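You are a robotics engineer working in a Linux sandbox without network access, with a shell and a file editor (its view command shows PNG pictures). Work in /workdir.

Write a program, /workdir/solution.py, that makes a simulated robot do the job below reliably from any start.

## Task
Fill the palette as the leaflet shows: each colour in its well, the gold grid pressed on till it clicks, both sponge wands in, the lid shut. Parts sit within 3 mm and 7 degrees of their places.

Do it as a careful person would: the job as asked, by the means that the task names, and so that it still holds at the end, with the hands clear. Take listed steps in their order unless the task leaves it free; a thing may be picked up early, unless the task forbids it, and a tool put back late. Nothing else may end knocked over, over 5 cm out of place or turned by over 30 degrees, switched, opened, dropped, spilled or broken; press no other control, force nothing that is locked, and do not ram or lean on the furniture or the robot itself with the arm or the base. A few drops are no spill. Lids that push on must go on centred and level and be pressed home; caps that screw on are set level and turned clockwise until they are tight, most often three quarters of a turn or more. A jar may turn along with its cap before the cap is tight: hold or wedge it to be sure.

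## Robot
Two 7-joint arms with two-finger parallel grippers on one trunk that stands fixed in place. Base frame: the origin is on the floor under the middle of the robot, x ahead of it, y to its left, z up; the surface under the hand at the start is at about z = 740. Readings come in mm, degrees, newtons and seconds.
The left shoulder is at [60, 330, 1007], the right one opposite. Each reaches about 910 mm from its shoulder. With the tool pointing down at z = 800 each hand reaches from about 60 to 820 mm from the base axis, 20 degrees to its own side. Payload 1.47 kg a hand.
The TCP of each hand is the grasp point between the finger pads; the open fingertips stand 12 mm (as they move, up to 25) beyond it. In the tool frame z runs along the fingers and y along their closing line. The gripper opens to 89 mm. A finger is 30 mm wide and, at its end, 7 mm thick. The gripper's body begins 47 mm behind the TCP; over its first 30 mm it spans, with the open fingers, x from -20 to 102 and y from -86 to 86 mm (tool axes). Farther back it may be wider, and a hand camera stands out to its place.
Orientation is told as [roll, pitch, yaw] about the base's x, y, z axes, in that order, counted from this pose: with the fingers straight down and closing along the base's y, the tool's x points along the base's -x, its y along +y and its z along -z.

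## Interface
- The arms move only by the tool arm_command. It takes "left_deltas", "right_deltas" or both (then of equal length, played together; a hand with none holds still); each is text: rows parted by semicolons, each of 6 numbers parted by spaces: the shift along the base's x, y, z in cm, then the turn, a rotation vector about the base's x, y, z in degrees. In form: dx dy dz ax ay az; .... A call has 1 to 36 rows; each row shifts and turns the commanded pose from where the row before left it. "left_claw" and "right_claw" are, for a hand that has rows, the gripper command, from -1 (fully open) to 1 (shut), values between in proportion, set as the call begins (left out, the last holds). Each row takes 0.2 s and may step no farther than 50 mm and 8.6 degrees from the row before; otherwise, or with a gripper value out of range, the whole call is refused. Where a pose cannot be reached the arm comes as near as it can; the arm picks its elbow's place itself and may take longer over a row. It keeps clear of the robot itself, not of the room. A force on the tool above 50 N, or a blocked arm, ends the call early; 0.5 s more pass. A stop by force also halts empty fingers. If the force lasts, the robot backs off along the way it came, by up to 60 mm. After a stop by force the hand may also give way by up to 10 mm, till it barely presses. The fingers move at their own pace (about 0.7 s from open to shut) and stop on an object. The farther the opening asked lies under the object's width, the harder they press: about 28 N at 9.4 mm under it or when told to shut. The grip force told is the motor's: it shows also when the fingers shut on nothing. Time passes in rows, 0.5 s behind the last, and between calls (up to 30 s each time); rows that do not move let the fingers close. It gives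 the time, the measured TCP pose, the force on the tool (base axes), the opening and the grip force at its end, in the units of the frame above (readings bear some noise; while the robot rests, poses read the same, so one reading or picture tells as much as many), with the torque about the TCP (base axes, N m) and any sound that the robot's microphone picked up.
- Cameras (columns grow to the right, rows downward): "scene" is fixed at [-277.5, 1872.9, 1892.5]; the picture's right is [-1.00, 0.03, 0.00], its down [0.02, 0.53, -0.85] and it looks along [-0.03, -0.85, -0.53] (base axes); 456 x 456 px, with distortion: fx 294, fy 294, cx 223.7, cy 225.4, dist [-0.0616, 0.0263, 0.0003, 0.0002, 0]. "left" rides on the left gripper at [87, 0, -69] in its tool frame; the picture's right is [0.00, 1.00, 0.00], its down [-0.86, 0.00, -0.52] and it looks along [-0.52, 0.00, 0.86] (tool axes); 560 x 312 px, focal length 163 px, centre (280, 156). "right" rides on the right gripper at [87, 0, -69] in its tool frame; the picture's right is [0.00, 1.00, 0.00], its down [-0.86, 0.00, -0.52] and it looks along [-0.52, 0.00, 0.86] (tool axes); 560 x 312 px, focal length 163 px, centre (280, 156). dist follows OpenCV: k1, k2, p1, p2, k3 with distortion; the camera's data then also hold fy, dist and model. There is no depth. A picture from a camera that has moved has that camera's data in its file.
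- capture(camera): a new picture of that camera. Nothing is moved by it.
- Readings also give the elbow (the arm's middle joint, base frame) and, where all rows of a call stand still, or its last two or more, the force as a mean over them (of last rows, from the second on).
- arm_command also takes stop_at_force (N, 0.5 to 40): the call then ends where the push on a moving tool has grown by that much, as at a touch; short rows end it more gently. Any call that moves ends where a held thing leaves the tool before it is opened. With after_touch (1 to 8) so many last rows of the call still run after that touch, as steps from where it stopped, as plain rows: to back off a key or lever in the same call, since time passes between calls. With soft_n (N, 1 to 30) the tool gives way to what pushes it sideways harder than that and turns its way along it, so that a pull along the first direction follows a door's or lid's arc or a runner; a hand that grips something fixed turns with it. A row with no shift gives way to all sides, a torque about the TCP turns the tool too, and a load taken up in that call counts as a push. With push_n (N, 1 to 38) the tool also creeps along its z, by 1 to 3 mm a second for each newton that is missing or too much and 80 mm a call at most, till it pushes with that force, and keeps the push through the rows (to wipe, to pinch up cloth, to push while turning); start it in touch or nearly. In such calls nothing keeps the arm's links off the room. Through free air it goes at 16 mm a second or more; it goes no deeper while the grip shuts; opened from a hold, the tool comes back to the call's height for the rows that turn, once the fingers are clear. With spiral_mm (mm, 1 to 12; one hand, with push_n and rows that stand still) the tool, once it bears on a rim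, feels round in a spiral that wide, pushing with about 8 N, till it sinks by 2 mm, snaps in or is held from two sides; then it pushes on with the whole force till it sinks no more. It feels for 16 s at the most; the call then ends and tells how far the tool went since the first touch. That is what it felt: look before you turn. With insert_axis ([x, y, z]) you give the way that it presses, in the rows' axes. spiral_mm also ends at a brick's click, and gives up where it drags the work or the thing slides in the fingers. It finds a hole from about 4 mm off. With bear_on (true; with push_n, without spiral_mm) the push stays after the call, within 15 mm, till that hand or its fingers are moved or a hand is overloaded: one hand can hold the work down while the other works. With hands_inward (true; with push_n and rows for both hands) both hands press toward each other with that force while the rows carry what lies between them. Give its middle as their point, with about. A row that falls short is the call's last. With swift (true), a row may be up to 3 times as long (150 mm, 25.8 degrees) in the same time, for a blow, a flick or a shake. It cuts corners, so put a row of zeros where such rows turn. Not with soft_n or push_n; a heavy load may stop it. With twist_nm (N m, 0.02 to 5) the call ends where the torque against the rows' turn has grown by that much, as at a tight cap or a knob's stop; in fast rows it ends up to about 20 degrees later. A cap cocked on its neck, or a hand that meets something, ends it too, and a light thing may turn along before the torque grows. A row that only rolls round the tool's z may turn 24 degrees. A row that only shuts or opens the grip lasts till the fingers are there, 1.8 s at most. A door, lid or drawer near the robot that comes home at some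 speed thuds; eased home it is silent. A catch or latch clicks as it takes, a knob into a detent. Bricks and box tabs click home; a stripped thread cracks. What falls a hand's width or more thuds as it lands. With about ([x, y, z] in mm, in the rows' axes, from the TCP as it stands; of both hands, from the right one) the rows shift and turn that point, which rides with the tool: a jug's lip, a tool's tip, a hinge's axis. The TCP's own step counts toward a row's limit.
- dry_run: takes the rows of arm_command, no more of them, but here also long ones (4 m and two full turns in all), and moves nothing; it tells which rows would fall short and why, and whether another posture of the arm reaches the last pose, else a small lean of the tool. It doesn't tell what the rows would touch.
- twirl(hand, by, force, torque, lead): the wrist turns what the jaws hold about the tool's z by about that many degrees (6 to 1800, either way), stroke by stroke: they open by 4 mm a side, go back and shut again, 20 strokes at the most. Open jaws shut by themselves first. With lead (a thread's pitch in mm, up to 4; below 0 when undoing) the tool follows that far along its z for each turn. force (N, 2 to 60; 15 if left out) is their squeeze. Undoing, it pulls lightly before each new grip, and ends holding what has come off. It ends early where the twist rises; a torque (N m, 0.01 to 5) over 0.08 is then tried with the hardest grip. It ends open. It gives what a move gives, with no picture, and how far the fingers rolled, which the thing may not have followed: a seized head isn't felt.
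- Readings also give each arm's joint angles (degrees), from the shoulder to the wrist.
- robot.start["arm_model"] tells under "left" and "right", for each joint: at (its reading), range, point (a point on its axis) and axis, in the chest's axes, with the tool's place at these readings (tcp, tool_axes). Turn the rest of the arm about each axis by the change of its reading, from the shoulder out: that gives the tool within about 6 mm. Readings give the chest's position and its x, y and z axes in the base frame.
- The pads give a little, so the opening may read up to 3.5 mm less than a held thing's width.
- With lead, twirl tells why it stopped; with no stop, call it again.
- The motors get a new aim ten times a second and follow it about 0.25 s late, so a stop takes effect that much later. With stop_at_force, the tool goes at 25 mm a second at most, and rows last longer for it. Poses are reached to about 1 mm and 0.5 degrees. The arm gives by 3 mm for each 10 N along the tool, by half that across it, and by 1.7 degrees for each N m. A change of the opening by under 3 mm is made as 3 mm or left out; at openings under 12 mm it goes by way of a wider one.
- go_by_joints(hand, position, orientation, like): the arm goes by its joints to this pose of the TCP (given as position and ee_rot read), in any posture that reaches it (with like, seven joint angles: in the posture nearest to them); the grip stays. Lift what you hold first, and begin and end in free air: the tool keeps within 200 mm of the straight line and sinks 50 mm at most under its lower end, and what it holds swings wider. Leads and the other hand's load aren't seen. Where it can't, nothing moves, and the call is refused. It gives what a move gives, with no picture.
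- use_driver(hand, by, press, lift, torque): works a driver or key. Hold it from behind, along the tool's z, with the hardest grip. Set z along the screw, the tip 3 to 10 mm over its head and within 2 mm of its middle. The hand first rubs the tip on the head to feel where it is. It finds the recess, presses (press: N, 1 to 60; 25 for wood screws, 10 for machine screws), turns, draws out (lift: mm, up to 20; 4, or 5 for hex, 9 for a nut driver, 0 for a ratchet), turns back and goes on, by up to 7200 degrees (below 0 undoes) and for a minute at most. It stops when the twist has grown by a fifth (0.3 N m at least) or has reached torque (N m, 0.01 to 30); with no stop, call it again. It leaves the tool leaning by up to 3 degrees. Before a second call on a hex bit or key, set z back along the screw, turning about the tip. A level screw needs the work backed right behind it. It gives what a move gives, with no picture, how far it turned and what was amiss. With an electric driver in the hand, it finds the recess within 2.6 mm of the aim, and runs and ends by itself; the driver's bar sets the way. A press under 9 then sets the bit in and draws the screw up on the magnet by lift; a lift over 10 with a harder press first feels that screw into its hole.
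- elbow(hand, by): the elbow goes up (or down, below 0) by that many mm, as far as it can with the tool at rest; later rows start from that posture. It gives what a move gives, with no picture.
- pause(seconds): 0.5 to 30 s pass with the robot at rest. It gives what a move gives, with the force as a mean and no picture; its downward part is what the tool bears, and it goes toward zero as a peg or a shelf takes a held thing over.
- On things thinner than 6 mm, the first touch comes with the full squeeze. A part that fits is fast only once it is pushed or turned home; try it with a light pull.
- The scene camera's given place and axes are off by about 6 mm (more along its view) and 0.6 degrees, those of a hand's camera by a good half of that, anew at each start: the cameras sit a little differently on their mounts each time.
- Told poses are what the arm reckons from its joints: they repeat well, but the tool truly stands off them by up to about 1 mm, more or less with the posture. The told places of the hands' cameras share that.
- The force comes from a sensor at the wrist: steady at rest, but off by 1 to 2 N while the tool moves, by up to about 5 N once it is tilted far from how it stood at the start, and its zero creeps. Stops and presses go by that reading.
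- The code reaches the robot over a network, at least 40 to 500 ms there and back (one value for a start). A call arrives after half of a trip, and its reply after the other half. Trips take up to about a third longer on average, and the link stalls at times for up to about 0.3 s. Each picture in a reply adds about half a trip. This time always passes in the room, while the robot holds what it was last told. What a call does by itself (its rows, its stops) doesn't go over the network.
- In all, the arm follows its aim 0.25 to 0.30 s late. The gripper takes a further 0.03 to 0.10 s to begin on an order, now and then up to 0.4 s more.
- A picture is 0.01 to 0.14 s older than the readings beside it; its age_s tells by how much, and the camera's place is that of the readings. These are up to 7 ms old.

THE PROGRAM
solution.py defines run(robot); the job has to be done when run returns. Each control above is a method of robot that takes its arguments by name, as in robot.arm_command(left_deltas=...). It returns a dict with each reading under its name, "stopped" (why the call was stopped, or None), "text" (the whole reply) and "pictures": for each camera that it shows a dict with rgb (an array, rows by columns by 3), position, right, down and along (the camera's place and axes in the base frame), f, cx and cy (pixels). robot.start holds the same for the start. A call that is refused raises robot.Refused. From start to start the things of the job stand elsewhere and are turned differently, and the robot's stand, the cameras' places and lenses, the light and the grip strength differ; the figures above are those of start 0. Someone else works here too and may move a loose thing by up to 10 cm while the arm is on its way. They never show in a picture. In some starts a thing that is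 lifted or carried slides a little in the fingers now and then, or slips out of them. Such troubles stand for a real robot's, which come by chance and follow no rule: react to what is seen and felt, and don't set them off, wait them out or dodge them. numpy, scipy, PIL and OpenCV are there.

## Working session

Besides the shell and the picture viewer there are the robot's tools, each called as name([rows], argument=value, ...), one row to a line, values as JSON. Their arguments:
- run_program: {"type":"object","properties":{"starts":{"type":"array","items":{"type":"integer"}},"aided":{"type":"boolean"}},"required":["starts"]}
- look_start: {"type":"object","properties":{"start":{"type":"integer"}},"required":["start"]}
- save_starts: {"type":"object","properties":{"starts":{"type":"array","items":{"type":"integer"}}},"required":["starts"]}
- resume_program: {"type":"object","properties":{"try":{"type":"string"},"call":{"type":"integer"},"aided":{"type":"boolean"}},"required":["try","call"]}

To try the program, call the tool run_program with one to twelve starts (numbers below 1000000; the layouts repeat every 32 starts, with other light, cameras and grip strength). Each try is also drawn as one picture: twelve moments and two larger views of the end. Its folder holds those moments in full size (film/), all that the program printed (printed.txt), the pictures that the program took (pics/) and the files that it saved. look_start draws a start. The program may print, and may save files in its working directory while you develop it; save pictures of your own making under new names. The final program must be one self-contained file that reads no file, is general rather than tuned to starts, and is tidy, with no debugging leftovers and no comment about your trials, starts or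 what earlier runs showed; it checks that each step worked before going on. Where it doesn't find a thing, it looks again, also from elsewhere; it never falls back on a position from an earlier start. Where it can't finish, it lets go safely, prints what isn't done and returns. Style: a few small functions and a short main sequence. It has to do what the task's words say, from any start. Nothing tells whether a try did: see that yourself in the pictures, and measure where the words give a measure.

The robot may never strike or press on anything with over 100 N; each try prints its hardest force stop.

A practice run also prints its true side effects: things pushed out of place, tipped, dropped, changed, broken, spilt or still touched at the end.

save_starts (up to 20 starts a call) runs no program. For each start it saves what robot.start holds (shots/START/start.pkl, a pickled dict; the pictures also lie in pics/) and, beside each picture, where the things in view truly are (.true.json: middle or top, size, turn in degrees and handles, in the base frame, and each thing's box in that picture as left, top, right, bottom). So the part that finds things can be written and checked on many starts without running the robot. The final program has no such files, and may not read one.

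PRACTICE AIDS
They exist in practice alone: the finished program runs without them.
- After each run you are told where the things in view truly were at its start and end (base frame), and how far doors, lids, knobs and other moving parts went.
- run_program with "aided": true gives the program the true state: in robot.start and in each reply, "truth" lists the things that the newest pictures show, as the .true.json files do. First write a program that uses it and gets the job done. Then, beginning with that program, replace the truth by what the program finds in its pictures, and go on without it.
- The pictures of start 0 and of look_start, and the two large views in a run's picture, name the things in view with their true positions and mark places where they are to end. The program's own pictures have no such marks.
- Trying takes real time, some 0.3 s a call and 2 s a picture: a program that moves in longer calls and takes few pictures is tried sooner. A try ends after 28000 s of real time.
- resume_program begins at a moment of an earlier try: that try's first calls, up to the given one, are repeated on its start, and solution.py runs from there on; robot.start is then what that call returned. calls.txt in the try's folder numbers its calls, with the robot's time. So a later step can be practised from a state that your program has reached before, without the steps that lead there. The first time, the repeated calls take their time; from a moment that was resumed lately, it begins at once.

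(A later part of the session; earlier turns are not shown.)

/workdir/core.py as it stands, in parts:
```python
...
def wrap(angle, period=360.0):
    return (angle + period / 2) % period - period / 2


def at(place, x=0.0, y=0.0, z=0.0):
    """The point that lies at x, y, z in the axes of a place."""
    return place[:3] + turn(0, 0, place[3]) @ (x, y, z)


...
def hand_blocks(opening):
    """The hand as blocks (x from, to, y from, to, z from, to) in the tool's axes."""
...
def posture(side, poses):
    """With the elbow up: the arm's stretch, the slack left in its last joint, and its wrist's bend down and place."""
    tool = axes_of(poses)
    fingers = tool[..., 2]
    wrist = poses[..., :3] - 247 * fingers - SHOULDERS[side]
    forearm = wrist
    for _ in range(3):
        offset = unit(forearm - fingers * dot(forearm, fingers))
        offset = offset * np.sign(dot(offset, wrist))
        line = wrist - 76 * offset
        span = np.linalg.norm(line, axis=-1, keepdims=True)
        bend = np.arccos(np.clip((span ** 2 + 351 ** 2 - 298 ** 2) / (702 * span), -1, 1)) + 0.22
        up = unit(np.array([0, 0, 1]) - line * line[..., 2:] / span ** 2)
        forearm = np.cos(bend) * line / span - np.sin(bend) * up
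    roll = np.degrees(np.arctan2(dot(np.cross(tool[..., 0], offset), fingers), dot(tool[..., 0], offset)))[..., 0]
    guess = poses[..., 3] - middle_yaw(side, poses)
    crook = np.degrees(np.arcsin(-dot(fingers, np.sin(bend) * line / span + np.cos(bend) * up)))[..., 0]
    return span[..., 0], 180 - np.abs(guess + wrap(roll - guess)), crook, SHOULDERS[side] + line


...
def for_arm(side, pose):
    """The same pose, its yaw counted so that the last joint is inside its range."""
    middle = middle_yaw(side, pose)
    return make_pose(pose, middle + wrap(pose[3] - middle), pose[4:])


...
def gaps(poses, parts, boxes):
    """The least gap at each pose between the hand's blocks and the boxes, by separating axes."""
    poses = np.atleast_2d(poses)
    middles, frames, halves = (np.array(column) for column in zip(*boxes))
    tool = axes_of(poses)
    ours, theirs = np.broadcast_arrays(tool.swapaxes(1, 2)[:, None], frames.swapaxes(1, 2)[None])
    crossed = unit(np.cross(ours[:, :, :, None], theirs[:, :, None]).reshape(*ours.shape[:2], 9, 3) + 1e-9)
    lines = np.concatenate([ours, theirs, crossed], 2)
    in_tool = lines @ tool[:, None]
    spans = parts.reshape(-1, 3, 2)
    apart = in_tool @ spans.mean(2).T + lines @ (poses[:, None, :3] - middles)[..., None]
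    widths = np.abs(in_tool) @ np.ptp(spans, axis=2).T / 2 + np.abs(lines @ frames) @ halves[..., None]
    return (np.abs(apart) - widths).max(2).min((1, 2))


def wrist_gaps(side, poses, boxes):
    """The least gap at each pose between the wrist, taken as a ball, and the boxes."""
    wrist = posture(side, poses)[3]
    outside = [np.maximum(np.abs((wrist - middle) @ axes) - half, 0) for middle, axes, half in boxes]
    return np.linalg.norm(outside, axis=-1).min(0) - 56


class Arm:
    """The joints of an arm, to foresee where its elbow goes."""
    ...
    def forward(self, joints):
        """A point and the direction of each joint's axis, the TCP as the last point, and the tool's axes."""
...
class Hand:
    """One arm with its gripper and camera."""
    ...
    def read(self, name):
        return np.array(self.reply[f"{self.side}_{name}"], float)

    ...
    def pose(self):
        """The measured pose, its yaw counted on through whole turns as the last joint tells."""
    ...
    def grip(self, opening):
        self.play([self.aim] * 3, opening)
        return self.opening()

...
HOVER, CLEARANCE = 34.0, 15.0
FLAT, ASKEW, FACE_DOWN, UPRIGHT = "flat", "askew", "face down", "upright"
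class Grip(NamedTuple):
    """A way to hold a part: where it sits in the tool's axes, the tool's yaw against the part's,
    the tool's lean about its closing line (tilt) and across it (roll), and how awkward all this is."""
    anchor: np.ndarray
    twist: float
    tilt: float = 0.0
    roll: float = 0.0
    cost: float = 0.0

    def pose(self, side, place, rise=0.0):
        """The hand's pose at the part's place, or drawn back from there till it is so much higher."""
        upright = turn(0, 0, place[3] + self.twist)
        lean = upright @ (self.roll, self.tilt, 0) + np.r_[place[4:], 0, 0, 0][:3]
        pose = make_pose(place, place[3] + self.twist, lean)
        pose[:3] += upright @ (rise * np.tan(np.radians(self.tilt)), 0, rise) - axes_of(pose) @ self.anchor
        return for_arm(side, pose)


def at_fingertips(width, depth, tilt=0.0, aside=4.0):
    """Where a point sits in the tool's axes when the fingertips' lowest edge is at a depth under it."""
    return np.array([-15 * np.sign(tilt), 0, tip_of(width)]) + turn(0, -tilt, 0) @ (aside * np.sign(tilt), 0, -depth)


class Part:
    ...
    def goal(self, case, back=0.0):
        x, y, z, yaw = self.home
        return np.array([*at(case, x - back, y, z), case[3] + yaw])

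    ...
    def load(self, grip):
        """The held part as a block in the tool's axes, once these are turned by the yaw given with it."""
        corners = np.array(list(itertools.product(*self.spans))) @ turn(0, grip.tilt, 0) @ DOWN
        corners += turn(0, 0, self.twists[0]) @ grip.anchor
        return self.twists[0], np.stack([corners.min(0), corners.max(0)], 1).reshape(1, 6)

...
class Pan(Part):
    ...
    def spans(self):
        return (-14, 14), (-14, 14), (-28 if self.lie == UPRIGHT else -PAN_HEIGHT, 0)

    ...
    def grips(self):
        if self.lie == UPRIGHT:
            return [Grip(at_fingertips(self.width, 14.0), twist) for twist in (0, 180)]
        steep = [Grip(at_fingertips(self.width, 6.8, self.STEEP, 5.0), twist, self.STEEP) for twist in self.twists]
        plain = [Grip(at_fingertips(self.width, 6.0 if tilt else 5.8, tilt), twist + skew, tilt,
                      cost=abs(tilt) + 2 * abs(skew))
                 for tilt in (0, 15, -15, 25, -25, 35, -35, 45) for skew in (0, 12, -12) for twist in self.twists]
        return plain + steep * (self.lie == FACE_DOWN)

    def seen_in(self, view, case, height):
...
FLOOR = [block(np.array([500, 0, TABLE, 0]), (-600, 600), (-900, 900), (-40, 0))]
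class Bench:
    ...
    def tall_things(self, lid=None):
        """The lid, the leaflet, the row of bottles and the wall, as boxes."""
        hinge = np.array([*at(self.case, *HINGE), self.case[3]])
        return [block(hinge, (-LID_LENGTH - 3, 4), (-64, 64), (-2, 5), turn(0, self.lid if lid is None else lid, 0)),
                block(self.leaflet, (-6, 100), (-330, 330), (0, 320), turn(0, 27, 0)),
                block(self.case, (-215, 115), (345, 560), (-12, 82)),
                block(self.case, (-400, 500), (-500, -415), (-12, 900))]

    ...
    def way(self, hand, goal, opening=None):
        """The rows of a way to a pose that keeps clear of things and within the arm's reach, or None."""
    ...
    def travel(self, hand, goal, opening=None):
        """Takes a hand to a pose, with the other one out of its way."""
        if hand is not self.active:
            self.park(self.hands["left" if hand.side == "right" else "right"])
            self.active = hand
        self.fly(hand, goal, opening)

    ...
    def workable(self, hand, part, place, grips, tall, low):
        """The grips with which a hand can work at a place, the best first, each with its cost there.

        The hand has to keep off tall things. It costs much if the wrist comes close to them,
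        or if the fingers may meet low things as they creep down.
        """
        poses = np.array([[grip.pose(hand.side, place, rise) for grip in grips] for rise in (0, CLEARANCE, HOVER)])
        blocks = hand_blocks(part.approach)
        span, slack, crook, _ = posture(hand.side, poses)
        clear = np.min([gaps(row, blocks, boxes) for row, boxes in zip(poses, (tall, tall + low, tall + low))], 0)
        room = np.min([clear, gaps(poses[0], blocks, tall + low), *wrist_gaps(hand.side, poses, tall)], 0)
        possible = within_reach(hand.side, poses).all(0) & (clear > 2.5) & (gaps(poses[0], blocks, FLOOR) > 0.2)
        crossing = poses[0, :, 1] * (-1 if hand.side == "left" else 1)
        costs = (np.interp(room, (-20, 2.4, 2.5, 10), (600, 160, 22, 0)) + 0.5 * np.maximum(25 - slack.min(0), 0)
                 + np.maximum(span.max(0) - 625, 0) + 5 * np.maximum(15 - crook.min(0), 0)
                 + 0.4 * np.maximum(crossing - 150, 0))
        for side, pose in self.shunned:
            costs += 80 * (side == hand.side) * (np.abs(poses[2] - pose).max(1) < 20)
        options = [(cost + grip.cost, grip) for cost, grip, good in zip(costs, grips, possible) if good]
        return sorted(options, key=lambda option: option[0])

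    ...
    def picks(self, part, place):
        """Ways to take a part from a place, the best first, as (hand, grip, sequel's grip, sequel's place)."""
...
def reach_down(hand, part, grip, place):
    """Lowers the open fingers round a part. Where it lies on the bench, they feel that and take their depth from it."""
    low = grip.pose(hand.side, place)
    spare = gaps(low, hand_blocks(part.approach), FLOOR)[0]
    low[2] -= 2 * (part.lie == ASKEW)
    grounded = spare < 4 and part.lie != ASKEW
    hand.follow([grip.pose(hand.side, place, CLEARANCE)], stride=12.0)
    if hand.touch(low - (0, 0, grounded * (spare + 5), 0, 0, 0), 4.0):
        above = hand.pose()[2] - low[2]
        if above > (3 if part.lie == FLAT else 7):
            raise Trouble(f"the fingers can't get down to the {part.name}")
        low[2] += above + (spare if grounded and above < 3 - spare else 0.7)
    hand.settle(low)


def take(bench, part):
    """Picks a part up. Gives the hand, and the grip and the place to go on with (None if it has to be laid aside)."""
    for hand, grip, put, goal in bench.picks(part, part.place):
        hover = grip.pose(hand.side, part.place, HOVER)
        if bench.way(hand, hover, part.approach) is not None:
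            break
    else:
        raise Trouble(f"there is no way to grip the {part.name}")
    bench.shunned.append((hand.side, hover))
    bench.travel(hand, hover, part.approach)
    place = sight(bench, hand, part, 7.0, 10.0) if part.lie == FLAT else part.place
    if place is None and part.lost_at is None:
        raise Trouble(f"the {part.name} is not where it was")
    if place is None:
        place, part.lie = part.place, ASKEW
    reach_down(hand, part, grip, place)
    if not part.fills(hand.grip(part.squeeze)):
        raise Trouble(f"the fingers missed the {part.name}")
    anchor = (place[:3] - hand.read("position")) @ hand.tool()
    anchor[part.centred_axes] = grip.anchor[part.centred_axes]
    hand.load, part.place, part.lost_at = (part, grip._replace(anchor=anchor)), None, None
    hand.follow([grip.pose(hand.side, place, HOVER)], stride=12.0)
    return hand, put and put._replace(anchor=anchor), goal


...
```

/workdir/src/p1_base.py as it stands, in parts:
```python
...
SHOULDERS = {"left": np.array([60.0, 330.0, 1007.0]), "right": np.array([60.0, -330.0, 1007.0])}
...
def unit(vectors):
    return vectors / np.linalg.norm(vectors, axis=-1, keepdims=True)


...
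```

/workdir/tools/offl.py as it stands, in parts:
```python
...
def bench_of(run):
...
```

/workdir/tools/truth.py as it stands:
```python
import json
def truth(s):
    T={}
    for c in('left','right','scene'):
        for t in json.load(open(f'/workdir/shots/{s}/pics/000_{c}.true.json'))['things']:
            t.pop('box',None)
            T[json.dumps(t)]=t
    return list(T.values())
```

```bash
cd /workdir && grep -n -E "^(34[4-9]|35[0-6]) " -B1 runs/048_start3027/trace.txt | cut -c1-230; echo; grep -E "^(42[0-9]) " -B1 runs/048_start3029/trace.txt | cut -c1-230
```

```text
477-343 arm l 3 claw=0.55 836.6 [411.2,200.0,767.6] [-0.4,0.2,107.2] F[-0.2,0.2,0.6] w 28.1   | J[12,6,8,149,-2,24,-51]
478:344 arm l 4  838.2 [411.1,199.7,801.5] [0.0,0.1,106.7] F[-0.4,0.0,0.4] w 28.1   | J[12,0,8,148,0,31,-53]
--
481-# > set_down . left G([0.6, 0.0, 19.6],90,0,0.0) [335.9, 97.3, 748.0, -0.1]
482:345 arm l 6  840.9 [335.9,97.5,801.5] [0.1,0.0,89.7] F[-0.3,0.2,0.5] w 28.1   | J[22,-2,18,151,1,31,-51]
483:346 arm l 26 saf=3.0 846.6 [336.3,98.0,767.7] [0.0,0.0,89.7] F[-0.4,0.3,1.2] w 28.1 STOP 25 (left hand): the force on the tool changed by as much as was a  | J[22,4,18,152,-3,24,-48]
484:347 arm l 1  847.6 [336.5,97.8,767.6] [0.0,0.1,89.7] F[-0.6,0.3,3.2] w 28.1   | J[22,4,18,152,-3,24,-48]
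485-# > release left G([0.6, 0.0, 19.6],90,0,0.0) [335.9, 97.3, 748.0, -0.1]
486:348 arm l 3 claw=0.28 849.2 [336.1,97.8,766.6] [0.0,0.1,89.7] F[-0.3,0.1,0.8] w 31.8   | J[22,5,18,152,-4,24,-48]
487:349 arm l 4  850.8 [335.9,98.1,800.5] [-0.1,0.1,89.7] F[-0.4,0.3,0.6] w 31.8   | J[22,-2,19,151,1,31,-51]
--
491-# > take . purple pan@[335.9, 97.3, 748.0, -0.1]
492:350 arm l 11  854.2 [340.6,480.0,1019.8] [0.0,-0.1,108.5] F[-0.4,0.3,0.6] w 31.8   | J[-4,-34,-19,137,-11,76,-89]
493:351 go_ r 1  855.3 [340.9,-330.8,1020.1] [0.0,0.0,-80.1] F[-0.4,0.3,0.2] w 88.4   | J[0,-40,0,142,0,77,-100]
494:352 arm r 10 claw=0.01 858.4 [304.5,-147.5,925.7] [21.9,13.5,-120.3] F[-0.7,1.1,-0.6] w 44.4   | J[8,-59,44,168,29,44,-33]
495:353 go_ r 1  861.7 [308.0,-160.6,938.8] [22.3,13.3,-123.1] F[-0.8,1.1,-0.4] w 44.4 stopped (right hand): the arm was blocked (forearm on something outsid  | J[20,-54,28,168,6,44,-17]
496:354 arm r 4 claw=0.01 863.4 [292.8,-85.5,894.2] [24.7,24.5,-131.8] F[-0.8,1.6,-0.6] w 44.0   | J[15,-45,53,168,10,26,12]
497:355 go_ r 1  865.3 [283.1,-80.0,903.4] [22.4,24.2,-132.3] F[-0.9,1.5,-0.7] w 44.0 stopped (right hand): the arm was blocked; the commanded pose is now t  | J[45,-34,16,166,-34,34,43]
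498:356 arm r 5 claw=0.01 867.1 [280.8,-25.3,863.8] [24.2,36.5,-143.4] F[-0.6,1.8,-1.0] w 44.0   | J[24,-17,46,156,-57,34,90]

419 arm r 13  995.4 [328.2,73.5,799.4] [0.3,60.1,-179.8] F[-0.7,-0.2,0.0] w 28.1   | J[67,23,10,132,-90,61,151]
420 arm r 35 saf=3.0 1002.7 [388.9,73.7,765.7] [0.2,60.1,-179.9] F[-0.3,-0.1,0.5] w 28.1 STOP 34 (right hand): the force on the tool changed by as much as was   | J[62,31,6,127,-99,57,153]
421 arm r 1  1003.5 [388.5,74.0,765.6] [0.2,60.2,-180.0] F[-1.5,-1.4,4.8] w 28.1   | J[62,31,6,127,-99,57,153]
# > release right G([-5.4, 0.0, 25.6],180,60,0.0) [406.7, 73.0, 748.0, 0.0]
422 arm r 3 claw=0.28 1005.4 [388.4,74.0,765.7] [0.2,60.1,-179.9] F[-0.6,0.1,0.0] w 31.8   | J[62,31,6,127,-99,57,153]
423 arm r 7  1007.4 [329.1,73.5,797.8] [0.2,60.1,-179.9] F[-0.5,-0.1,-0.1] w 31.8   | J[66,23,11,132,-90,61,151]
--
# > take . brown pan@[406.7, 73.0, 748.0, 0.0]
424 go_ r 1  1009.0 [328.3,73.2,797.8] [0.3,60.0,-179.8] F[-0.6,0.0,-0.3] w 31.8   | J[40,29,39,132,-96,73,150]
425 arm r 8  1011.3 [334.1,-67.4,876.0] [25.1,31.5,-138.0] F[-0.3,0.1,0.1] w 31.8   | J[26,-20,28,160,-60,25,71]
426 go_ r 1  1012.2 [334.1,-67.2,876.0] [25.1,31.5,-138.0] F[-0.4,0.1,0.0] w 31.8   | J[26,-20,28,160,-60,25,72]
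427 arm r 5  1014.5 [333.8,-117.4,900.6] [24.8,20.8,-128.3] F[-0.3,0.1,0.1] w 31.8 STOP 5 (right hand): the arm was blocked (forearm on something outside  | J[35,-33,12,166,-36,28,29]
--
# > recover .
428 arm r 3 claw=0.2 1015.8 [333.8,-117.4,900.7] [24.8,20.8,-128.3] F[-0.3,0.0,0.0] w 35.9   | J[35,-33,12,166,-37,28,29]
429 arm r 2  1016.8 [333.7,-117.4,902.1] [24.8,20.8,-128.2] F[-0.3,-0.1,0.0] w 35.9   | J[35,-33,12,166,-36,28,28]
```

```bash
cd /workdir && cat > tools/t77.py <<'EOF'
from dv import *
import re
rb=pickle.load(open('/workdir/shots/0/start.pkl','rb'))
arms={s[0]:Arm(rb,s) for s in SHOULDERS}
print(arms['r'].ranges.T)
R=[]
for pat in sys.argv[1:]:
  for f in sorted(glob.glob(f'/workdir/runs/{pat}/trace.txt')):
    for l in open(f):
        m=re.match(r'(\d+) (\w+) ([lr]) .*?\[([-\d.,]+)\] \[([-\d.,]+)\].*J\[([-\d,]+)\]',l)
        if not m: continue
        h=m[3]; J=np.array(eval(m[6]),float)
        if J[3]<140: continue
        side='left' if h=='l' else 'right'
        H=Hand.__new__(Hand); H.side=side; H.reply={side+'_position':eval(m[4]),side+'_ee_rot':eval(m[5]),side+'_joint angles':J}
        p=H.pose(); sp=posture(side,p)
        R.append((J[3],sp[0],arms[h].forward(J)[0][3,0],sp[3][2],f.split('/')[-2][:3]))
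R=np.array(R,float)
for lo in range(140,170,3):
    s=R[(R[:,0]>=lo)&(R[:,0]<lo+3)]
    if len(s): print(lo,len(s),'normal',(s[:,4]<44).sum(),'span',s[:,1].min().round(),s[:,1].max().round(),'elbow x min',s[:,2].min().round())
EOF
python tools/t77.py '03*' '04*'
```

```text
[[-175. -116. -175.   -3. -175.  -95. -175.]
 [ 175.  118.  175.  181.  175.  178.  175.]]
140 742 normal 382 span 324.0 347.0 elbow x min -89.0
143 441 normal 275 span 314.0 330.0 elbow x min -90.0
146 260 normal 157 span 296.0 315.0 elbow x min -91.0
149 170 normal 86 span 267.0 300.0 elbow x min -26.0
152 197 normal 82 span 263.0 286.0 elbow x min -133.0
155 227 normal 101 span 251.0 270.0 elbow x min -2.0
158 175 normal 110 span 238.0 257.0 elbow x min -58.0
161 70 normal 57 span 225.0 240.0 elbow x min 34.0
164 28 normal 21 span 208.0 225.0 elbow x min -96.0
167 53 normal 28 span 191.0 216.0 elbow x min -175.0
```

```bash
cd /workdir && cat > tools/t78.py <<'EOF'
from dv import *
import re
rb=pickle.load(open('/workdir/shots/0/start.pkl','rb'))
arms={s[0]:Arm(rb,s) for s in SHOULDERS}
for run,lo,hi in(('048_start3027',350,357),('048_start3029',424,434),('047_start3023',145,151)):
    print(run,[l[:60] for l in open(f'/workdir/runs/{run}/trace.txt') if l.startswith('# < survey')])
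    for l in open(f'/workdir/runs/{run}/trace.txt'):
        m=re.match(r'(\d+) (\w+) ([lr]) .*?\[([-\d.,]+)\] \[([-\d.,]+)\].*J\[([-\d,]+)\]',l)
        if not m or not lo<=int(m[1])<=hi: continue
        h=m[3]; J=np.array(eval(m[6]),float); P=arms[h].forward(J)[0]
        side='left' if h=='l' else 'right'
        H=Hand.__new__(Hand); H.side=side; H.reply={side+'_position':eval(m[4]),side+'_ee_rot':eval(m[5]),side+'_joint angles':J}
        p=H.pose(); sp=posture(side,p); line=sp[3]-SHOULDERS[side]; span=sp[0]
        a=np.arccos((span**2+298**2-351**2)/(596*span)); up=unit(np.array([0,0,1])-line*line[2]/span**2)
        e=SHOULDERS[side]+298*(np.cos(a)*line/span+np.sin(a)*up)
        print(m[1],m[2],h,J,'elbow',P[3].round(),'wrist',P[5].round(),'est',e.round(),span.round(),'STOP' in l or 'stopped' in l)
EOF
python tools/t78.py; grep -h "wall" runs/048_start3029/printed.txt | head -3; cat shots/0/pics/000_scene.true.json 2>/dev/null | python -c "
import json,sys
d=json.load(sys.stdin)
print(d if not isinstance(d,list) else [t['name'] for t in d])" | cut -c1-1200
```

```text
048_start3027 ['# < survey True ([536.5, -70.1, 752.0, -0.0],[742.8, -66.8, ']
350 arm l [ -4. -34. -19. 137. -11.  76. -89.] elbow [ -64.  338. 1278.] wrist [ 267.  456. 1267.] est [ -36.  279. 1285.] 355.0 False
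351 go_ r [   0.  -40.    0.  142.    0.   77. -100.] elbow [ -88. -330. 1265.] wrist [ 263. -330. 1270.] est [ -86. -330. 1267.] 331.0 False
352 arm r [  8. -59.  44. 168.  29.  44. -33.] elbow [-175. -326. 1190.] wrist [ 136. -180. 1117.] est [ -55. -462. 1248.] 200.0 False
353 go_ r [ 20. -54.  28. 168.   6.  44. -17.] elbow [-146. -379. 1217.] wrist [ 145. -200. 1134.] est [ -64. -467. 1240.] 205.0 True
354 arm r [ 15. -45.  53. 168.  10.  26.  12.] elbow [-129. -337. 1236.] wrist [ 118. -150. 1074.] est [   8. -419. 1286.] 216.0 False
355 go_ r [ 45. -34.  16. 166. -34.  34.  43.] elbow [ -37. -406. 1278.] wrist [ 146. -162. 1103.] est [   5. -431. 1282.] 217.0 True
356 arm r [ 24. -17.  46. 156. -57.  34.  90.] elbow [  -2. -316. 1298.] wrist [ 139.  -88. 1071.] est [  57. -337. 1305.] 264.0 False
357 go_ r [ 70. -12.   1. 155. -68.  44.  97.] elbow [  56. -339. 1304.] wrist [ 144.  -86. 1078.] est [  57. -338. 1305.] 263.0 False
048_start3029 ['# < survey True ([534.3, -70.3, 752.0, -0.0],[762.3, -70.3, ']
424 go_ r [ 40.  29.  39. 132. -96.  73. 150.] elbow [ 175. -191. 1243.] wrist [147.  37. 978.] est [  97. -172. 1257.] 375.0 False
425 arm r [ 26. -20.  28. 160. -60.  25.  71.] elbow [  -2. -333. 1298.] wrist [ 192. -139. 1078.] est [  37. -362. 1302.] 244.0 False
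426 go_ r [ 26. -20.  28. 160. -60.  25.  72.] elbow [  -2. -333. 1298.] wrist [ 192. -139. 1078.] est [  37. -362. 1302.] 244.0 False
427 arm r [ 35. -33.  12. 166. -36.  28.  29.] elbow [ -42. -388. 1281.] wrist [ 185. -189. 1102.] est [ -14. -411. 1284.] 213.0 True
428 arm r [ 35. -33.  12. 166. -37.  28.  29.] elbow [ -42. -388. 1281.] wrist [ 185. -189. 1102.] est [ -14. -411. 1284.] 213.0 False
429 arm r [ 35. -33.  12. 166. -36.  28.  28.] elbow [ -42. -388. 1281.] wrist [ 185. -189. 1102.] est [ -15. -412. 1284.] 213.0 False
430 go_ r [ 13. -40.  40. 168.   0.  24.   4.] elbow [-101. -333. 1257.] wrist [ 161. -175. 1085.] est [ -15. -412. 1284.] 214.0 False
431 arm r [  2. -30.  49. 159.   5.  25.  25.] elbow [ -58. -295. 1278.] wrist [ 193. -139. 1089.] est [  25. -368. 1301.] 257.0 False
432 go_ r [ 22. -23.  26. 158. -22.  26.  44.] elbow [ -15. -335. 1295.] wrist [ 211. -150. 1100.] est [  25. -368. 1300.] 257.0 False
433 arm r [ 23.  23.  28. 112. -14.  49. 145.] elbow [ 195. -246. 1259.] wrist [ 370.    5. 1087.] est [ 160. -214. 1263.] 464.0 False
047_start3023 ['# < survey True ([434.2, -70.0, 752.0, -0.1],[676.2, -70.3, ']
145 arm l [-24. -32.  -3. 137.  -2.  74. -98.] elbow [ -42.  287. 1283.] wrist [ 272.  444. 1269.] est [ -36.  278. 1284.] 355.0 False
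146 go_ r [   0.  -40.    0.  143.    0.   77. -100.] elbow [ -88. -330. 1265.] wrist [ 263. -330. 1264.] est [ -89. -330. 1265.] 327.0 False
147 arm r [ -7. -49.  50. 152.  14.  63. -17.] elbow [-133. -266. 1225.] wrist [ 184. -128. 1161.] est [ -11. -410. 1285.] 284.0 False
148 go_ r [  4. -41.  40. 153.   3.  62.  -8.] elbow [-104. -308. 1254.] wrist [ 192. -142. 1164.] est [ -11. -411. 1285.] 284.0 False
149 arm r [ -4. -37.  58. 148.   3.  60.  19.] elbow [ -91. -275. 1258.] wrist [ 178.  -84. 1137.] est [  37. -368. 1302.] 309.0 False
150 go_ r [ 16. -25.  40. 148. -14.  62.  34.] elbow [ -33. -322. 1289.] wrist [ 189.  -93. 1143.] est [  36. -368. 1302.] 309.0 False
151 arm r [  7. -10.  58. 140. -25.  66.  69.] elbow [  31. -289. 1300.] wrist [ 184.  -31. 1117.] est [  70. -306. 1304.] 347.0 False
{'time_s': 0.0, 'things': [{'name': 'cream colour pan', 'centre': [543.0, -204.0, 744.0], 'size': [28.0, 28.0, 8.0], 'yaw': 132.0, 'tilt': 0, 'foot_top_z': [740.0, 748.0]}, {'name': 'yellow colour pan', 'centre': [450.0, -238.0, 744.0], 'size': [28.0, 28.0, 8.0], 'yaw': -135.0, 'tilt': 0, 'foot_top_z': [740.0, 748.0]}, {'name': 'orange colour pan', 'centre': [578.0, -284.0, 744.0], 'size': [28.0, 28.0, 8.0], 'yaw': 174.0, 'tilt': 0, 'foot_top_z': [740.0, 748.0]}, {'name': 'pink colour pan', 'centre': [484.0, -108.0, 744.0], 'size': [28.0, 28.0, 8.0], 'yaw': -43.0, 'tilt': 0, 'foot_top_z': [740.0, 748.0]}, {'name': 'red colour pan', 'centre': [608.0, -225.0, 744.0], 'size': [28.0, 28.0, 8.0], 'yaw': -74.0, 'tilt': 0, 'foot_top_z': [740.0, 748.0]}, {'name': 'brown colour pan', 'centre': [707.0, 44.0, 744.0], 'size': [28.0, 28.0, 8.0], 'yaw': 72.0, 'tilt': 0, 'foot_top_z': [740.0, 748.0]}, {'name': 'green colour pan', 'centre': [475.0, 20.0, 744.0], 'size': [28.0, 28.0, 8.0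], 'yaw': 121.0, 'tilt': 0, 'foot_top_z': [740.0, 748.0]}, {'name': 'blue colour pan', 'centre': [461.0, 182.0, 744.0], 'size': [28.0, 28.0, 8.0], 'yaw': 26.0, 'tilt': 0, 'foot_top_z': [740.0, 748.0]}, {'name': 'pur
```

View /workdir/start0/pics/000_scene.png

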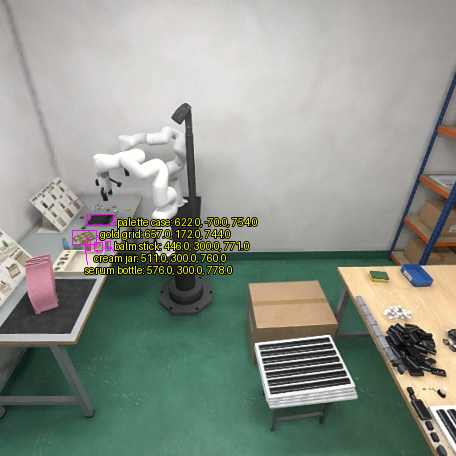

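```bash
cd /workdir && cat > tools/t79.py <<'EOF'
from dv import *
import re
rb=pickle.load(open('/workdir/shots/0/start.pkl','rb'))
arms={s[0]:Arm(rb,s) for s in SHOULDERS}
def est(side,p):
    sp=posture(side,p); line=sp[3]-SHOULDERS[side]; span=sp[0]
    a=np.arccos(np.clip((span**2+298**2-351**2)/(596*span),-1,1)); up=unit(np.array([0,0,1])-line*line[2]/span**2)
    return SHOULDERS[side]+298*(np.cos(a)*line/span+np.sin(a)*up),span
for pat in sys.argv[1:]:
  for f in sorted(glob.glob(f'/workdir/runs/{pat}/trace.txt')):
    R=[]; cy=None
    for l in open(f):
        if l.startswith('# < survey'): cy=float(l.split('[')[1].split(',')[1])
        m=re.match(r'(\d+) (\w+) ([r]) .*?\[([-\d.,]+)\] \[([-\d.,]+)\].*J\[([-\d,]+)\]',l)
        if not m: continue
        J=np.array(eval(m[6]),float); side='right'
        H=Hand.__new__(Hand); H.side=side; H.reply={side+'_position':eval(m[4]),side+'_ee_rot':eval(m[5]),side+'_joint angles':J}
        p=H.pose(); e,span=est(side,p)
        R.append((e[1],arms['r'].forward(J)[0][3,1],int(m[1]),span))
    R=np.array(R); k=R[:,0].argsort()[:3]; j=R[:,1].argsort()[:2]
    print(f.split('/')[-2],cy,'est',[(int(R[i,0]),int(R[i,2])) for i in k],'real',[(int(R[i,1]),int(R[i,2])) for i in j])
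EOF
python tools/t79.py '039*' '040*' '04[478]*'
```

```text
040_start2012 -119.1 est [(-378, 63), (-377, 64), (-377, 60)] real [(-355, 13), (-341, 56)]
040_start2013 -70.8 est [(-348, 1), (-330, 12), (-330, 2)] real [(-330, 12), (-327, 64)]
040_start2014 -70.6 est [(-337, 209), (-336, 208), (-336, 207)] real [(-341, 208), (-341, 207)]
040_start2015 -70.2 est [(-350, 1), (-331, 180), (-331, 179)] real [(-340, 20), (-337, 235)]
040_start2016 -69.5 est [(-360, 1), (-360, 2), (-330, 13)] real [(-336, 1), (-334, 179)]
040_start2017 -120.9 est [(-357, 67), (-357, 66), (-357, 70)] real [(-391, 65), (-391, 68)]
040_start2018 -70.8 est [(-347, 1), (-343, 156), (-343, 155)] real [(-331, 157), (-331, 156)]
040_start2019 -71.4 est [(-349, 1), (-329, 47), (-328, 56)] real [(-330, 12), (-326, 50)]
040_start2020 -120.1 est [(-350, 1), (-341, 296), (-341, 297)] real [(-374, 231), (-373, 229)]
040_start2021 -70.6 est [(-337, 1), (-333, 2), (-333, 3)] real [(-337, 2), (-330, 14)]
040_start2022 -70.4 est [(-340, 1), (-337, 14), (-337, 13)] real [(-337, 14), (-325, 1)]
040_start2023 -169.5 est [(-370, 105), (-370, 106), (-370, 108)] real [(-401, 106), (-401, 105)]
044_start3000 -69.5 est [(-335, 352), (-335, 351), (-335, 15)] real [(-356, 96), (-340, 2)]
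044_start3001 -120.1 est [(-363, 155), (-363, 156), (-363, 158)] real [(-404, 197), (-404, 198)]
044_start3002 -69.0 est [(-337, 1), (-331, 13), (-331, 2)] real [(-333, 148), (-332, 13)]
044_start3003 -69.7 est [(-349, 226), (-349, 227), (-348, 225)] real [(-339, 230), (-339, 227)]
044_start3004 -119.2 est [(-378, 89), (-378, 90), (-377, 91)] real [(-388, 19), (-387, 89)]
044_start3005 -69.7 est [(-344, 440), (-344, 439), (-343, 387)] real [(-343, 2), (-343, 387)]
044_start3006 -70.2 est [(-378, 1), (-336, 194), (-336, 193)] real [(-337, 153), (-337, 154)]
044_start3007 -69.6 est [(-335, 1), (-334, 3), (-334, 2)] real [(-337, 2), (-333, 285)]
044_start3008 -70.0 est [(-360, 653), (-359, 633), (-355, 554)] real [(-353, 653), (-348, 535)]
044_start3009 -119.8 est [(-356, 193), (-356, 192), (-356, 196)] real [(-376, 166), (-374, 143)]
047_start3020 -119.9 est [(-380, 168), (-380, 167), (-379, 171)] real [(-362, 168), (-362, 171)]
047_start3021 -70.3 est [(-354, 95), (-353, 99), (-338, 16)] real [(-350, 265), (-350, 266)]
047_start3022 -69.4 est [(-345, 1), (-336, 13), (-336, 14)] real [(-334, 14), (-334, 48)]
047_start3023 -70.0 est [(-410, 148), (-410, 147), (-374, 16)] real [(-336, 2), (-333, 21)]
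047_start3024 -69.5 est [(-337, 181), (-337, 182), (-336, 13)] real [(-337, 182), (-336, 342)]
047_start3025 -120.0 est [(-349, 1), (-326, 19), (-326, 529)] real [(-363, 252), (-363, 298)]
048_start3025 -120.0 est [(-349, 1), (-330, 294), (-329, 300)] real [(-367, 149), (-363, 220)]
048_start3026 -71.2 est [(-341, 1), (-339, 14), (-339, 13)] real [(-337, 14), (-337, 119)]
048_start3027 -70.1 est [(-467, 353), (-461, 352), (-430, 355)] real [(-406, 355), (-378, 353)]
048_start3028 -119.7 est [(-361, 80), (-361, 76), (-359, 79)] real [(-363, 230), (-362, 120)]
048_start3029 -70.3 est [(-411, 429), (-411, 430), (-410, 428)] real [(-388, 427), (-388, 428)]
048_start3030 -70.4 est [(-349, 1), (-343, 78), (-343, 72)] real [(-339, 79), (-337, 14)]
048_start3031 -119.8 est [(-345, 329), (-345, 325), (-344, 269)] real [(-372, 76), (-372, 496)]
```

```bash
cd /workdir && cp -r src src_v9a && python - <<'EOF'
import re
def sub(f,a,b,n=1):
    s=open(f).read(); assert s.count(a)>=1,(f,a); assert n is None or s.count(a)==n,(f,a,s.count(a)); open(f,'w').write(s.replace(a,b))
f='src/p3_move.py'
sub(f,'''    """With the elbow up: the arm's stretch, the slack left in its last joint, and its wrist's bend down and place."""''',
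'''    """With the elbow up: the arm's stretch, the slack in its last joint, its wrist's bend down, its wrist and elbow."""''')
sub(f,'''    return span[..., 0], 180 - np.abs(guess + wrap(roll - guess)), crook, SHOULDERS[side] + line
''','''    ahead = (span ** 2 + 298 ** 2 - 351 ** 2) / (2 * span)
    elbow = ahead * line / span + np.sqrt(np.maximum(298 ** 2 - ahead ** 2, 0)) * up
    return span[..., 0], 180 - np.abs(guess + wrap(roll - guess)), crook, SHOULDERS[side] + [line, elbow]
''')
sub(f,'''    """The least gap at each pose between the hand's blocks and the boxes, by separating axes."""''',
'''    """The least gap at each pose between the hand's blocks (one set, or one a pose) and the boxes."""''')
sub(f,'''    spans = parts.reshape(-1, 3, 2)
    apart = in_tool @ spans.mean(2).T + lines @ (poses[:, None, :3] - middles)[..., None]
    widths = np.abs(in_tool) @ np.ptp(spans, axis=2).T / 2 + np.abs(lines @ frames) @ halves[..., None]
''','''    spans = parts.reshape(-1, 1, parts.shape[-2], 3, 2).swapaxes(2, 3)
    apart = in_tool @ spans.mean(-1) + lines @ (poses[:, None, :3] - middles)[..., None]
    widths = np.abs(in_tool) @ np.ptp(spans, axis=-1) / 2 + np.abs(lines @ frames) @ halves[..., None]
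''')
sub(f,'''def wrist_gaps(side, poses, boxes):
    """The least gap at each pose between the wrist, taken as a ball, and the boxes."""
    wrist = posture(side, poses)[3]
    outside = [np.maximum(np.abs((wrist - middle) @ axes) - half, 0) for middle, axes, half in boxes]
    return np.linalg.norm(outside, axis=-1).min(0) - 56
''','''def arm_gaps(side, poses, boxes):
    """The least gap at each pose between the boxes and the wrist and elbow, each taken as a ball."""
    joints = posture(side, poses)[3]
    outside = [np.maximum(np.abs((joints - middle) @ axes) - half, 0) for middle, axes, half in boxes]
    wrist, elbow = np.linalg.norm(outside, axis=-1).min(0)
    return np.minimum(wrist - 56, elbow - 95)
''')
sub(f,'wrist_gaps','arm_gaps')
f='src/p5_bench.py'
sub(f,'wrist_gaps','arm_gaps')
sub(f,'(-400, 500), (-500, -415)','(-900, 500), (-500, -415)')
sub(f,'blocks = hand_blocks(part.approach)','blocks = np.array([hand_blocks(part.approach + grip.spread) for grip in grips])')
sub(f,'if the wrist comes close','if the arm comes close')
f='src/p4_parts.py'
sub(f,'''    """A way to hold a part: where it sits in the tool's axes, the tool's yaw against the part's,
    the tool's lean about its closing line (tilt) and across it (roll), and how awkward all this is."""''',
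'''    """A way to hold a part: where it sits in the tool's axes, the tool's yaw against the part's,
    the tool's lean about its closing line (tilt) and across it (roll), how much wider than usual
    the fingers have to be as they come down, and how awkward all this is."""''')
sub(f,'''    roll: float = 0.0
''','''    roll: float = 0.0
    spread: float = 0.0
''')
sub(f,'''        return plain + steep * (self.lie == FACE_DOWN)
''','''        cramped = [Grip(at_fingertips(self.width, 5.8), twist + skew, spread=8 if skew else -6.5, cost=15 + abs(skew))
                   for skew in (0, 22, -22, 31, -31, 40, -40) for twist in self.twists]
        return plain + {FLAT: [], ASKEW: cramped, FACE_DOWN: steep}[self.lie]
''')
f='src/p6_steps.py'
sub(f,'spare = gaps(low, hand_blocks(part.approach), FLOOR)[0]','spare = gaps(low, hand_blocks(part.approach + grip.spread), FLOOR)[0]')
sub(f,'''        hover = grip.pose(hand.side, part.place, HOVER)
        if bench.way(hand, hover, part.approach) is not None:''','''        hover, opening = grip.pose(hand.side, part.place, HOVER), part.approach + grip.spread
        if bench.way(hand, hover, opening) is not None:''')
sub(f,'bench.travel(hand, hover, part.approach)','bench.travel(hand, hover, opening)')
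EOF
python tools/dv.py; awk 'length>120' core.py
cat > tools/t80.py <<'EOF'
from offl import *
import time
b=bench_of('046_start2111'); print(b.case)
for h in b.hands.values(): h.aim=b.pose(-60,150 if h.side=='left' else -100,150,0); h.aim=for_arm(h.side,h.aim)
p=b.pans[2]
for q in b.pans[:2]+b.pans[3:5]: q.place=q.goal(b.case); q.seated=True
for x,y,z,yaw in [(42,-30,8,45),(42,0,12,40),(44,-45,8,30),(46,-45,8,20),(44,30,12,-35),(0,-38,6,0),(0,-38,4,1),(-38,0,4,0),(-38,0,6,0),(-20,-20,12,20),(-20,-25,8,45),(-38,-19,8,0),(-48,10,12,45)]:
    p.place=np.array([*at(b.case,x,y,z),b.case[3]+yaw]); p.lie=ASKEW
    t=time.time(); pk=b.picks(p,p.place)
    print((x,y,z,yaw),len(pk),[(h.side,g.twist,g.tilt,g.spread,b.way(h,g.pose(h.side,p.place,HOVER),p.approach+g.spread) is not None) for h,g,_,_ in pk[:3]],round(time.time()-t,1))
EOF
python tools/t80.py
```

```text
[ 6.34722896e+02 -7.06661151e+01  7.52000000e+02  1.62512542e-02]
(42, -30, 8, 45) 2 [('right', 310, 0.0, 8, True), ('right', -40, 0.0, 8, True)] 0.1
(42, 0, 12, 40) 1 [('right', -40, 0.0, 8, True)] 0.1
(44, -45, 8, 30) 1 [('right', -31, 0.0, 8, True)] 0.1
(46, -45, 8, 20) 1 [('left', 168, 45, 0.0, True)] 0.1
(44, 30, 12, -35) 0 [] 0.1
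(0, -38, 6, 0) 131 [('right', 270, 0, 0.0, True), ('right', 90, 0, 0.0, True), ('right', 282, 0, 0.0, True)] 0.2
(0, -38, 4, 1) 131 [('right', 270, 0, 0.0, True), ('right', 90, 0, 0.0, True), ('right', 292, 0.0, 8, True)] 0.2
(-38, 0, 4, 0) 187 [('right', 0, 0, 0.0, True), ('right', 180, 0, 0.0, True), ('right', -12, 0, 0.0, True)] 0.3
(-38, 0, 6, 0) 187 [('right', 0, 0, 0.0, True), ('right', 180, 0, 0.0, True), ('right', -12, 0, 0.0, True)] 0.3
(-20, -20, 12, 20) 174 [('right', 270, 0, 0.0, True), ('right', 180, 0, 0.0, True), ('right', 90, 0, 0.0, True)] 0.3
(-20, -25, 8, 45) 181 [('right', 180, 0, 0.0, True), ('right', 0, 0, 0.0, True), ('right', 192, 0, 0.0, True)] 0.3
(-38, -19, 8, 0) 188 [('right', 0, 0, 0.0, True), ('right', 180, 0, 0.0, True), ('right', -12, 0, 0.0, True)] 0.3
(-48, 10, 12, 45) 194 [('right', 270, 0, 0.0, True), ('right', 180, 0, 0.0, True), ('right', 90, 0, 0.0, True)] 0.3
```

```bash
cd /workdir && python - <<'EOF'
def sub(f,a,b,n=1):
    s=open(f).read(); assert s.count(a)==n,(f,a,s.count(a)); open(f,'w').write(s.replace(a,b))
f='src/p4_parts.py'
sub(f,'''        cramped = [Grip(at_fingertips(self.width, 5.8), twist + skew, spread=8 if skew else -6.5, cost=15 + abs(skew))
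                   for skew in (0, 22, -22, 31, -31, 40, -40) for twist in self.twists]
''','''        cramped = [Grip(at_fingertips(self.width, 5.8) + (shift, 0, 0), twist + skew, spread=8 if skew else -6.5,
                        cost=15 + abs(skew) + 2 * abs(shift))
                   for skew in (0, 20, -20, 30, -30, 40, -40) for shift in (0, 7, -7) for twist in self.twists]
''')
EOF
python tools/dv.py
cat > tools/t80.py <<'EOF'
from offl import *
import time
b=bench_of('046_start2111'); print(b.case)
for h in b.hands.values(): h.aim=b.pose(-60,150 if h.side=='left' else -100,150,0); h.aim=for_arm(h.side,h.aim)
p=b.pans[2]
for q in b.pans[:2]: q.place=q.goal(b.case); q.seated=True
for yaw in range(-45,45,9):
  out=[]
  for x in (36,40,44,48):
    if x+14*(abs(np.cos(np.radians(yaw)))+abs(np.sin(np.radians(yaw))))>65: continue
    for y,z in((-40,8),(20,12)):
      p.place=np.array([*at(b.case,x,y,z),b.case[3]+yaw]); p.lie=ASKEW
      pk=b.picks(p,p.place); g=pk[0][1] if pk else None
      out.append(f'{x}:{len(pk)}'+(f'({wrap(g.twist,90):.0f},{g.tilt:.0f},{g.anchor[0]:.0f})' if g else ''))
  print(yaw,*out)
for q in b.pans[:2]+b.pans[3:]: q.place=q.goal(b.case); q.seated=True
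p=b.pans[4]; p.seated=False
for z in(4,6):
    p.place=np.array([*at(b.case,0.5,-0.5,z),b.case[3]+1]); p.lie=ASKEW
    print([(h.side,g.twist,g.tilt,g.spread,g.anchor[0]) for h,g,_,_ in b.picks(p,p.place)[:5]])
EOF
python tools/t80.py
```

```text
[ 6.34722896e+02 -7.06661151e+01  7.52000000e+02  1.62512542e-02]
-45 36:11(0,0,-7) 36:22(20,0,-7) 40:5(30,0,-7) 40:6(30,0,-7) 44:2(40,0,-7) 44:2(40,0,-7)
-36 36:11(20,0,0) 36:26(20,0,0) 40:7(20,0,-7) 40:8(20,0,-7) 44:2(30,0,-7) 44:3(30,0,-7)
-27 36:18(20,0,0) 36:27(12,0,0) 40:7(20,0,0) 40:9(20,0,0) 44:2(20,0,-7) 44:5(20,0,-7)
-18 36:26(0,0,0) 36:30(0,0,0) 40:12(20,0,0) 40:13(12,0,0) 44:4(20,0,-7) 44:5(20,0,-7)
-9 36:33(0,0,0) 36:37(0,0,0) 40:18(0,0,0) 40:23(0,0,0) 44:5(0,0,-7) 44:10(20,0,-7) 48:3(0,0,-7) 48:3(0,0,-7)
0 36:30(0,0,0) 36:42(0,0,0) 40:13(0,0,0) 40:25(0,0,0) 44:12(0,0,0) 44:12(0,0,0) 48:3(0,0,-7) 48:3(0,0,-7)
9 36:31(0,0,-7) 36:37(0,0,0) 40:17(0,0,-7) 40:23(0,0,0) 44:5(0,0,-7) 44:10(-20,0,-7) 48:3(0,0,-7) 48:3(0,0,-7)
18 36:22(12,45,-8) 36:29(-12,0,0) 40:11(-20,0,0) 40:12(-12,0,0) 44:3(-20,0,-7) 44:4(-20,0,-7)
27 36:15(0,45,-8) 36:29(-12,0,0) 40:7(-20,0,0) 40:8(-20,0,0) 44:3(-20,0,-7) 44:4(-20,0,-7)
36 36:9(0,0,-7) 36:28(-20,0,0) 40:6(-30,0,0) 40:7(-30,0,0) 44:3(-30,0,-7) 44:3(-30,0,-7)
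[('right', 0, 0.0, -6.5, np.float64(0.0)), ('right', 270, 0.0, -6.5, np.float64(0.0)), ('right', 0, 0.0, -6.5, np.float64(-7.0)), ('left', 0, 0.0, -6.5, np.float64(0.0)), ('right', 270, 0.0, -6.5, np.float64(7.0))]
[('right', 0, 0.0, -6.5, np.float64(0.0)), ('right', 270, 0.0, -6.5, np.float64(0.0)), ('right', 0, 0.0, -6.5, np.float64(7.0)), ('right', 0, 0.0, -6.5, np.float64(-7.0)), ('left', 0, 0.0, -6.5, np.float64(0.0))]
```

```bash
cd /workdir && cp tools/edgesol.py solution.py
```

```text
(no output)
```

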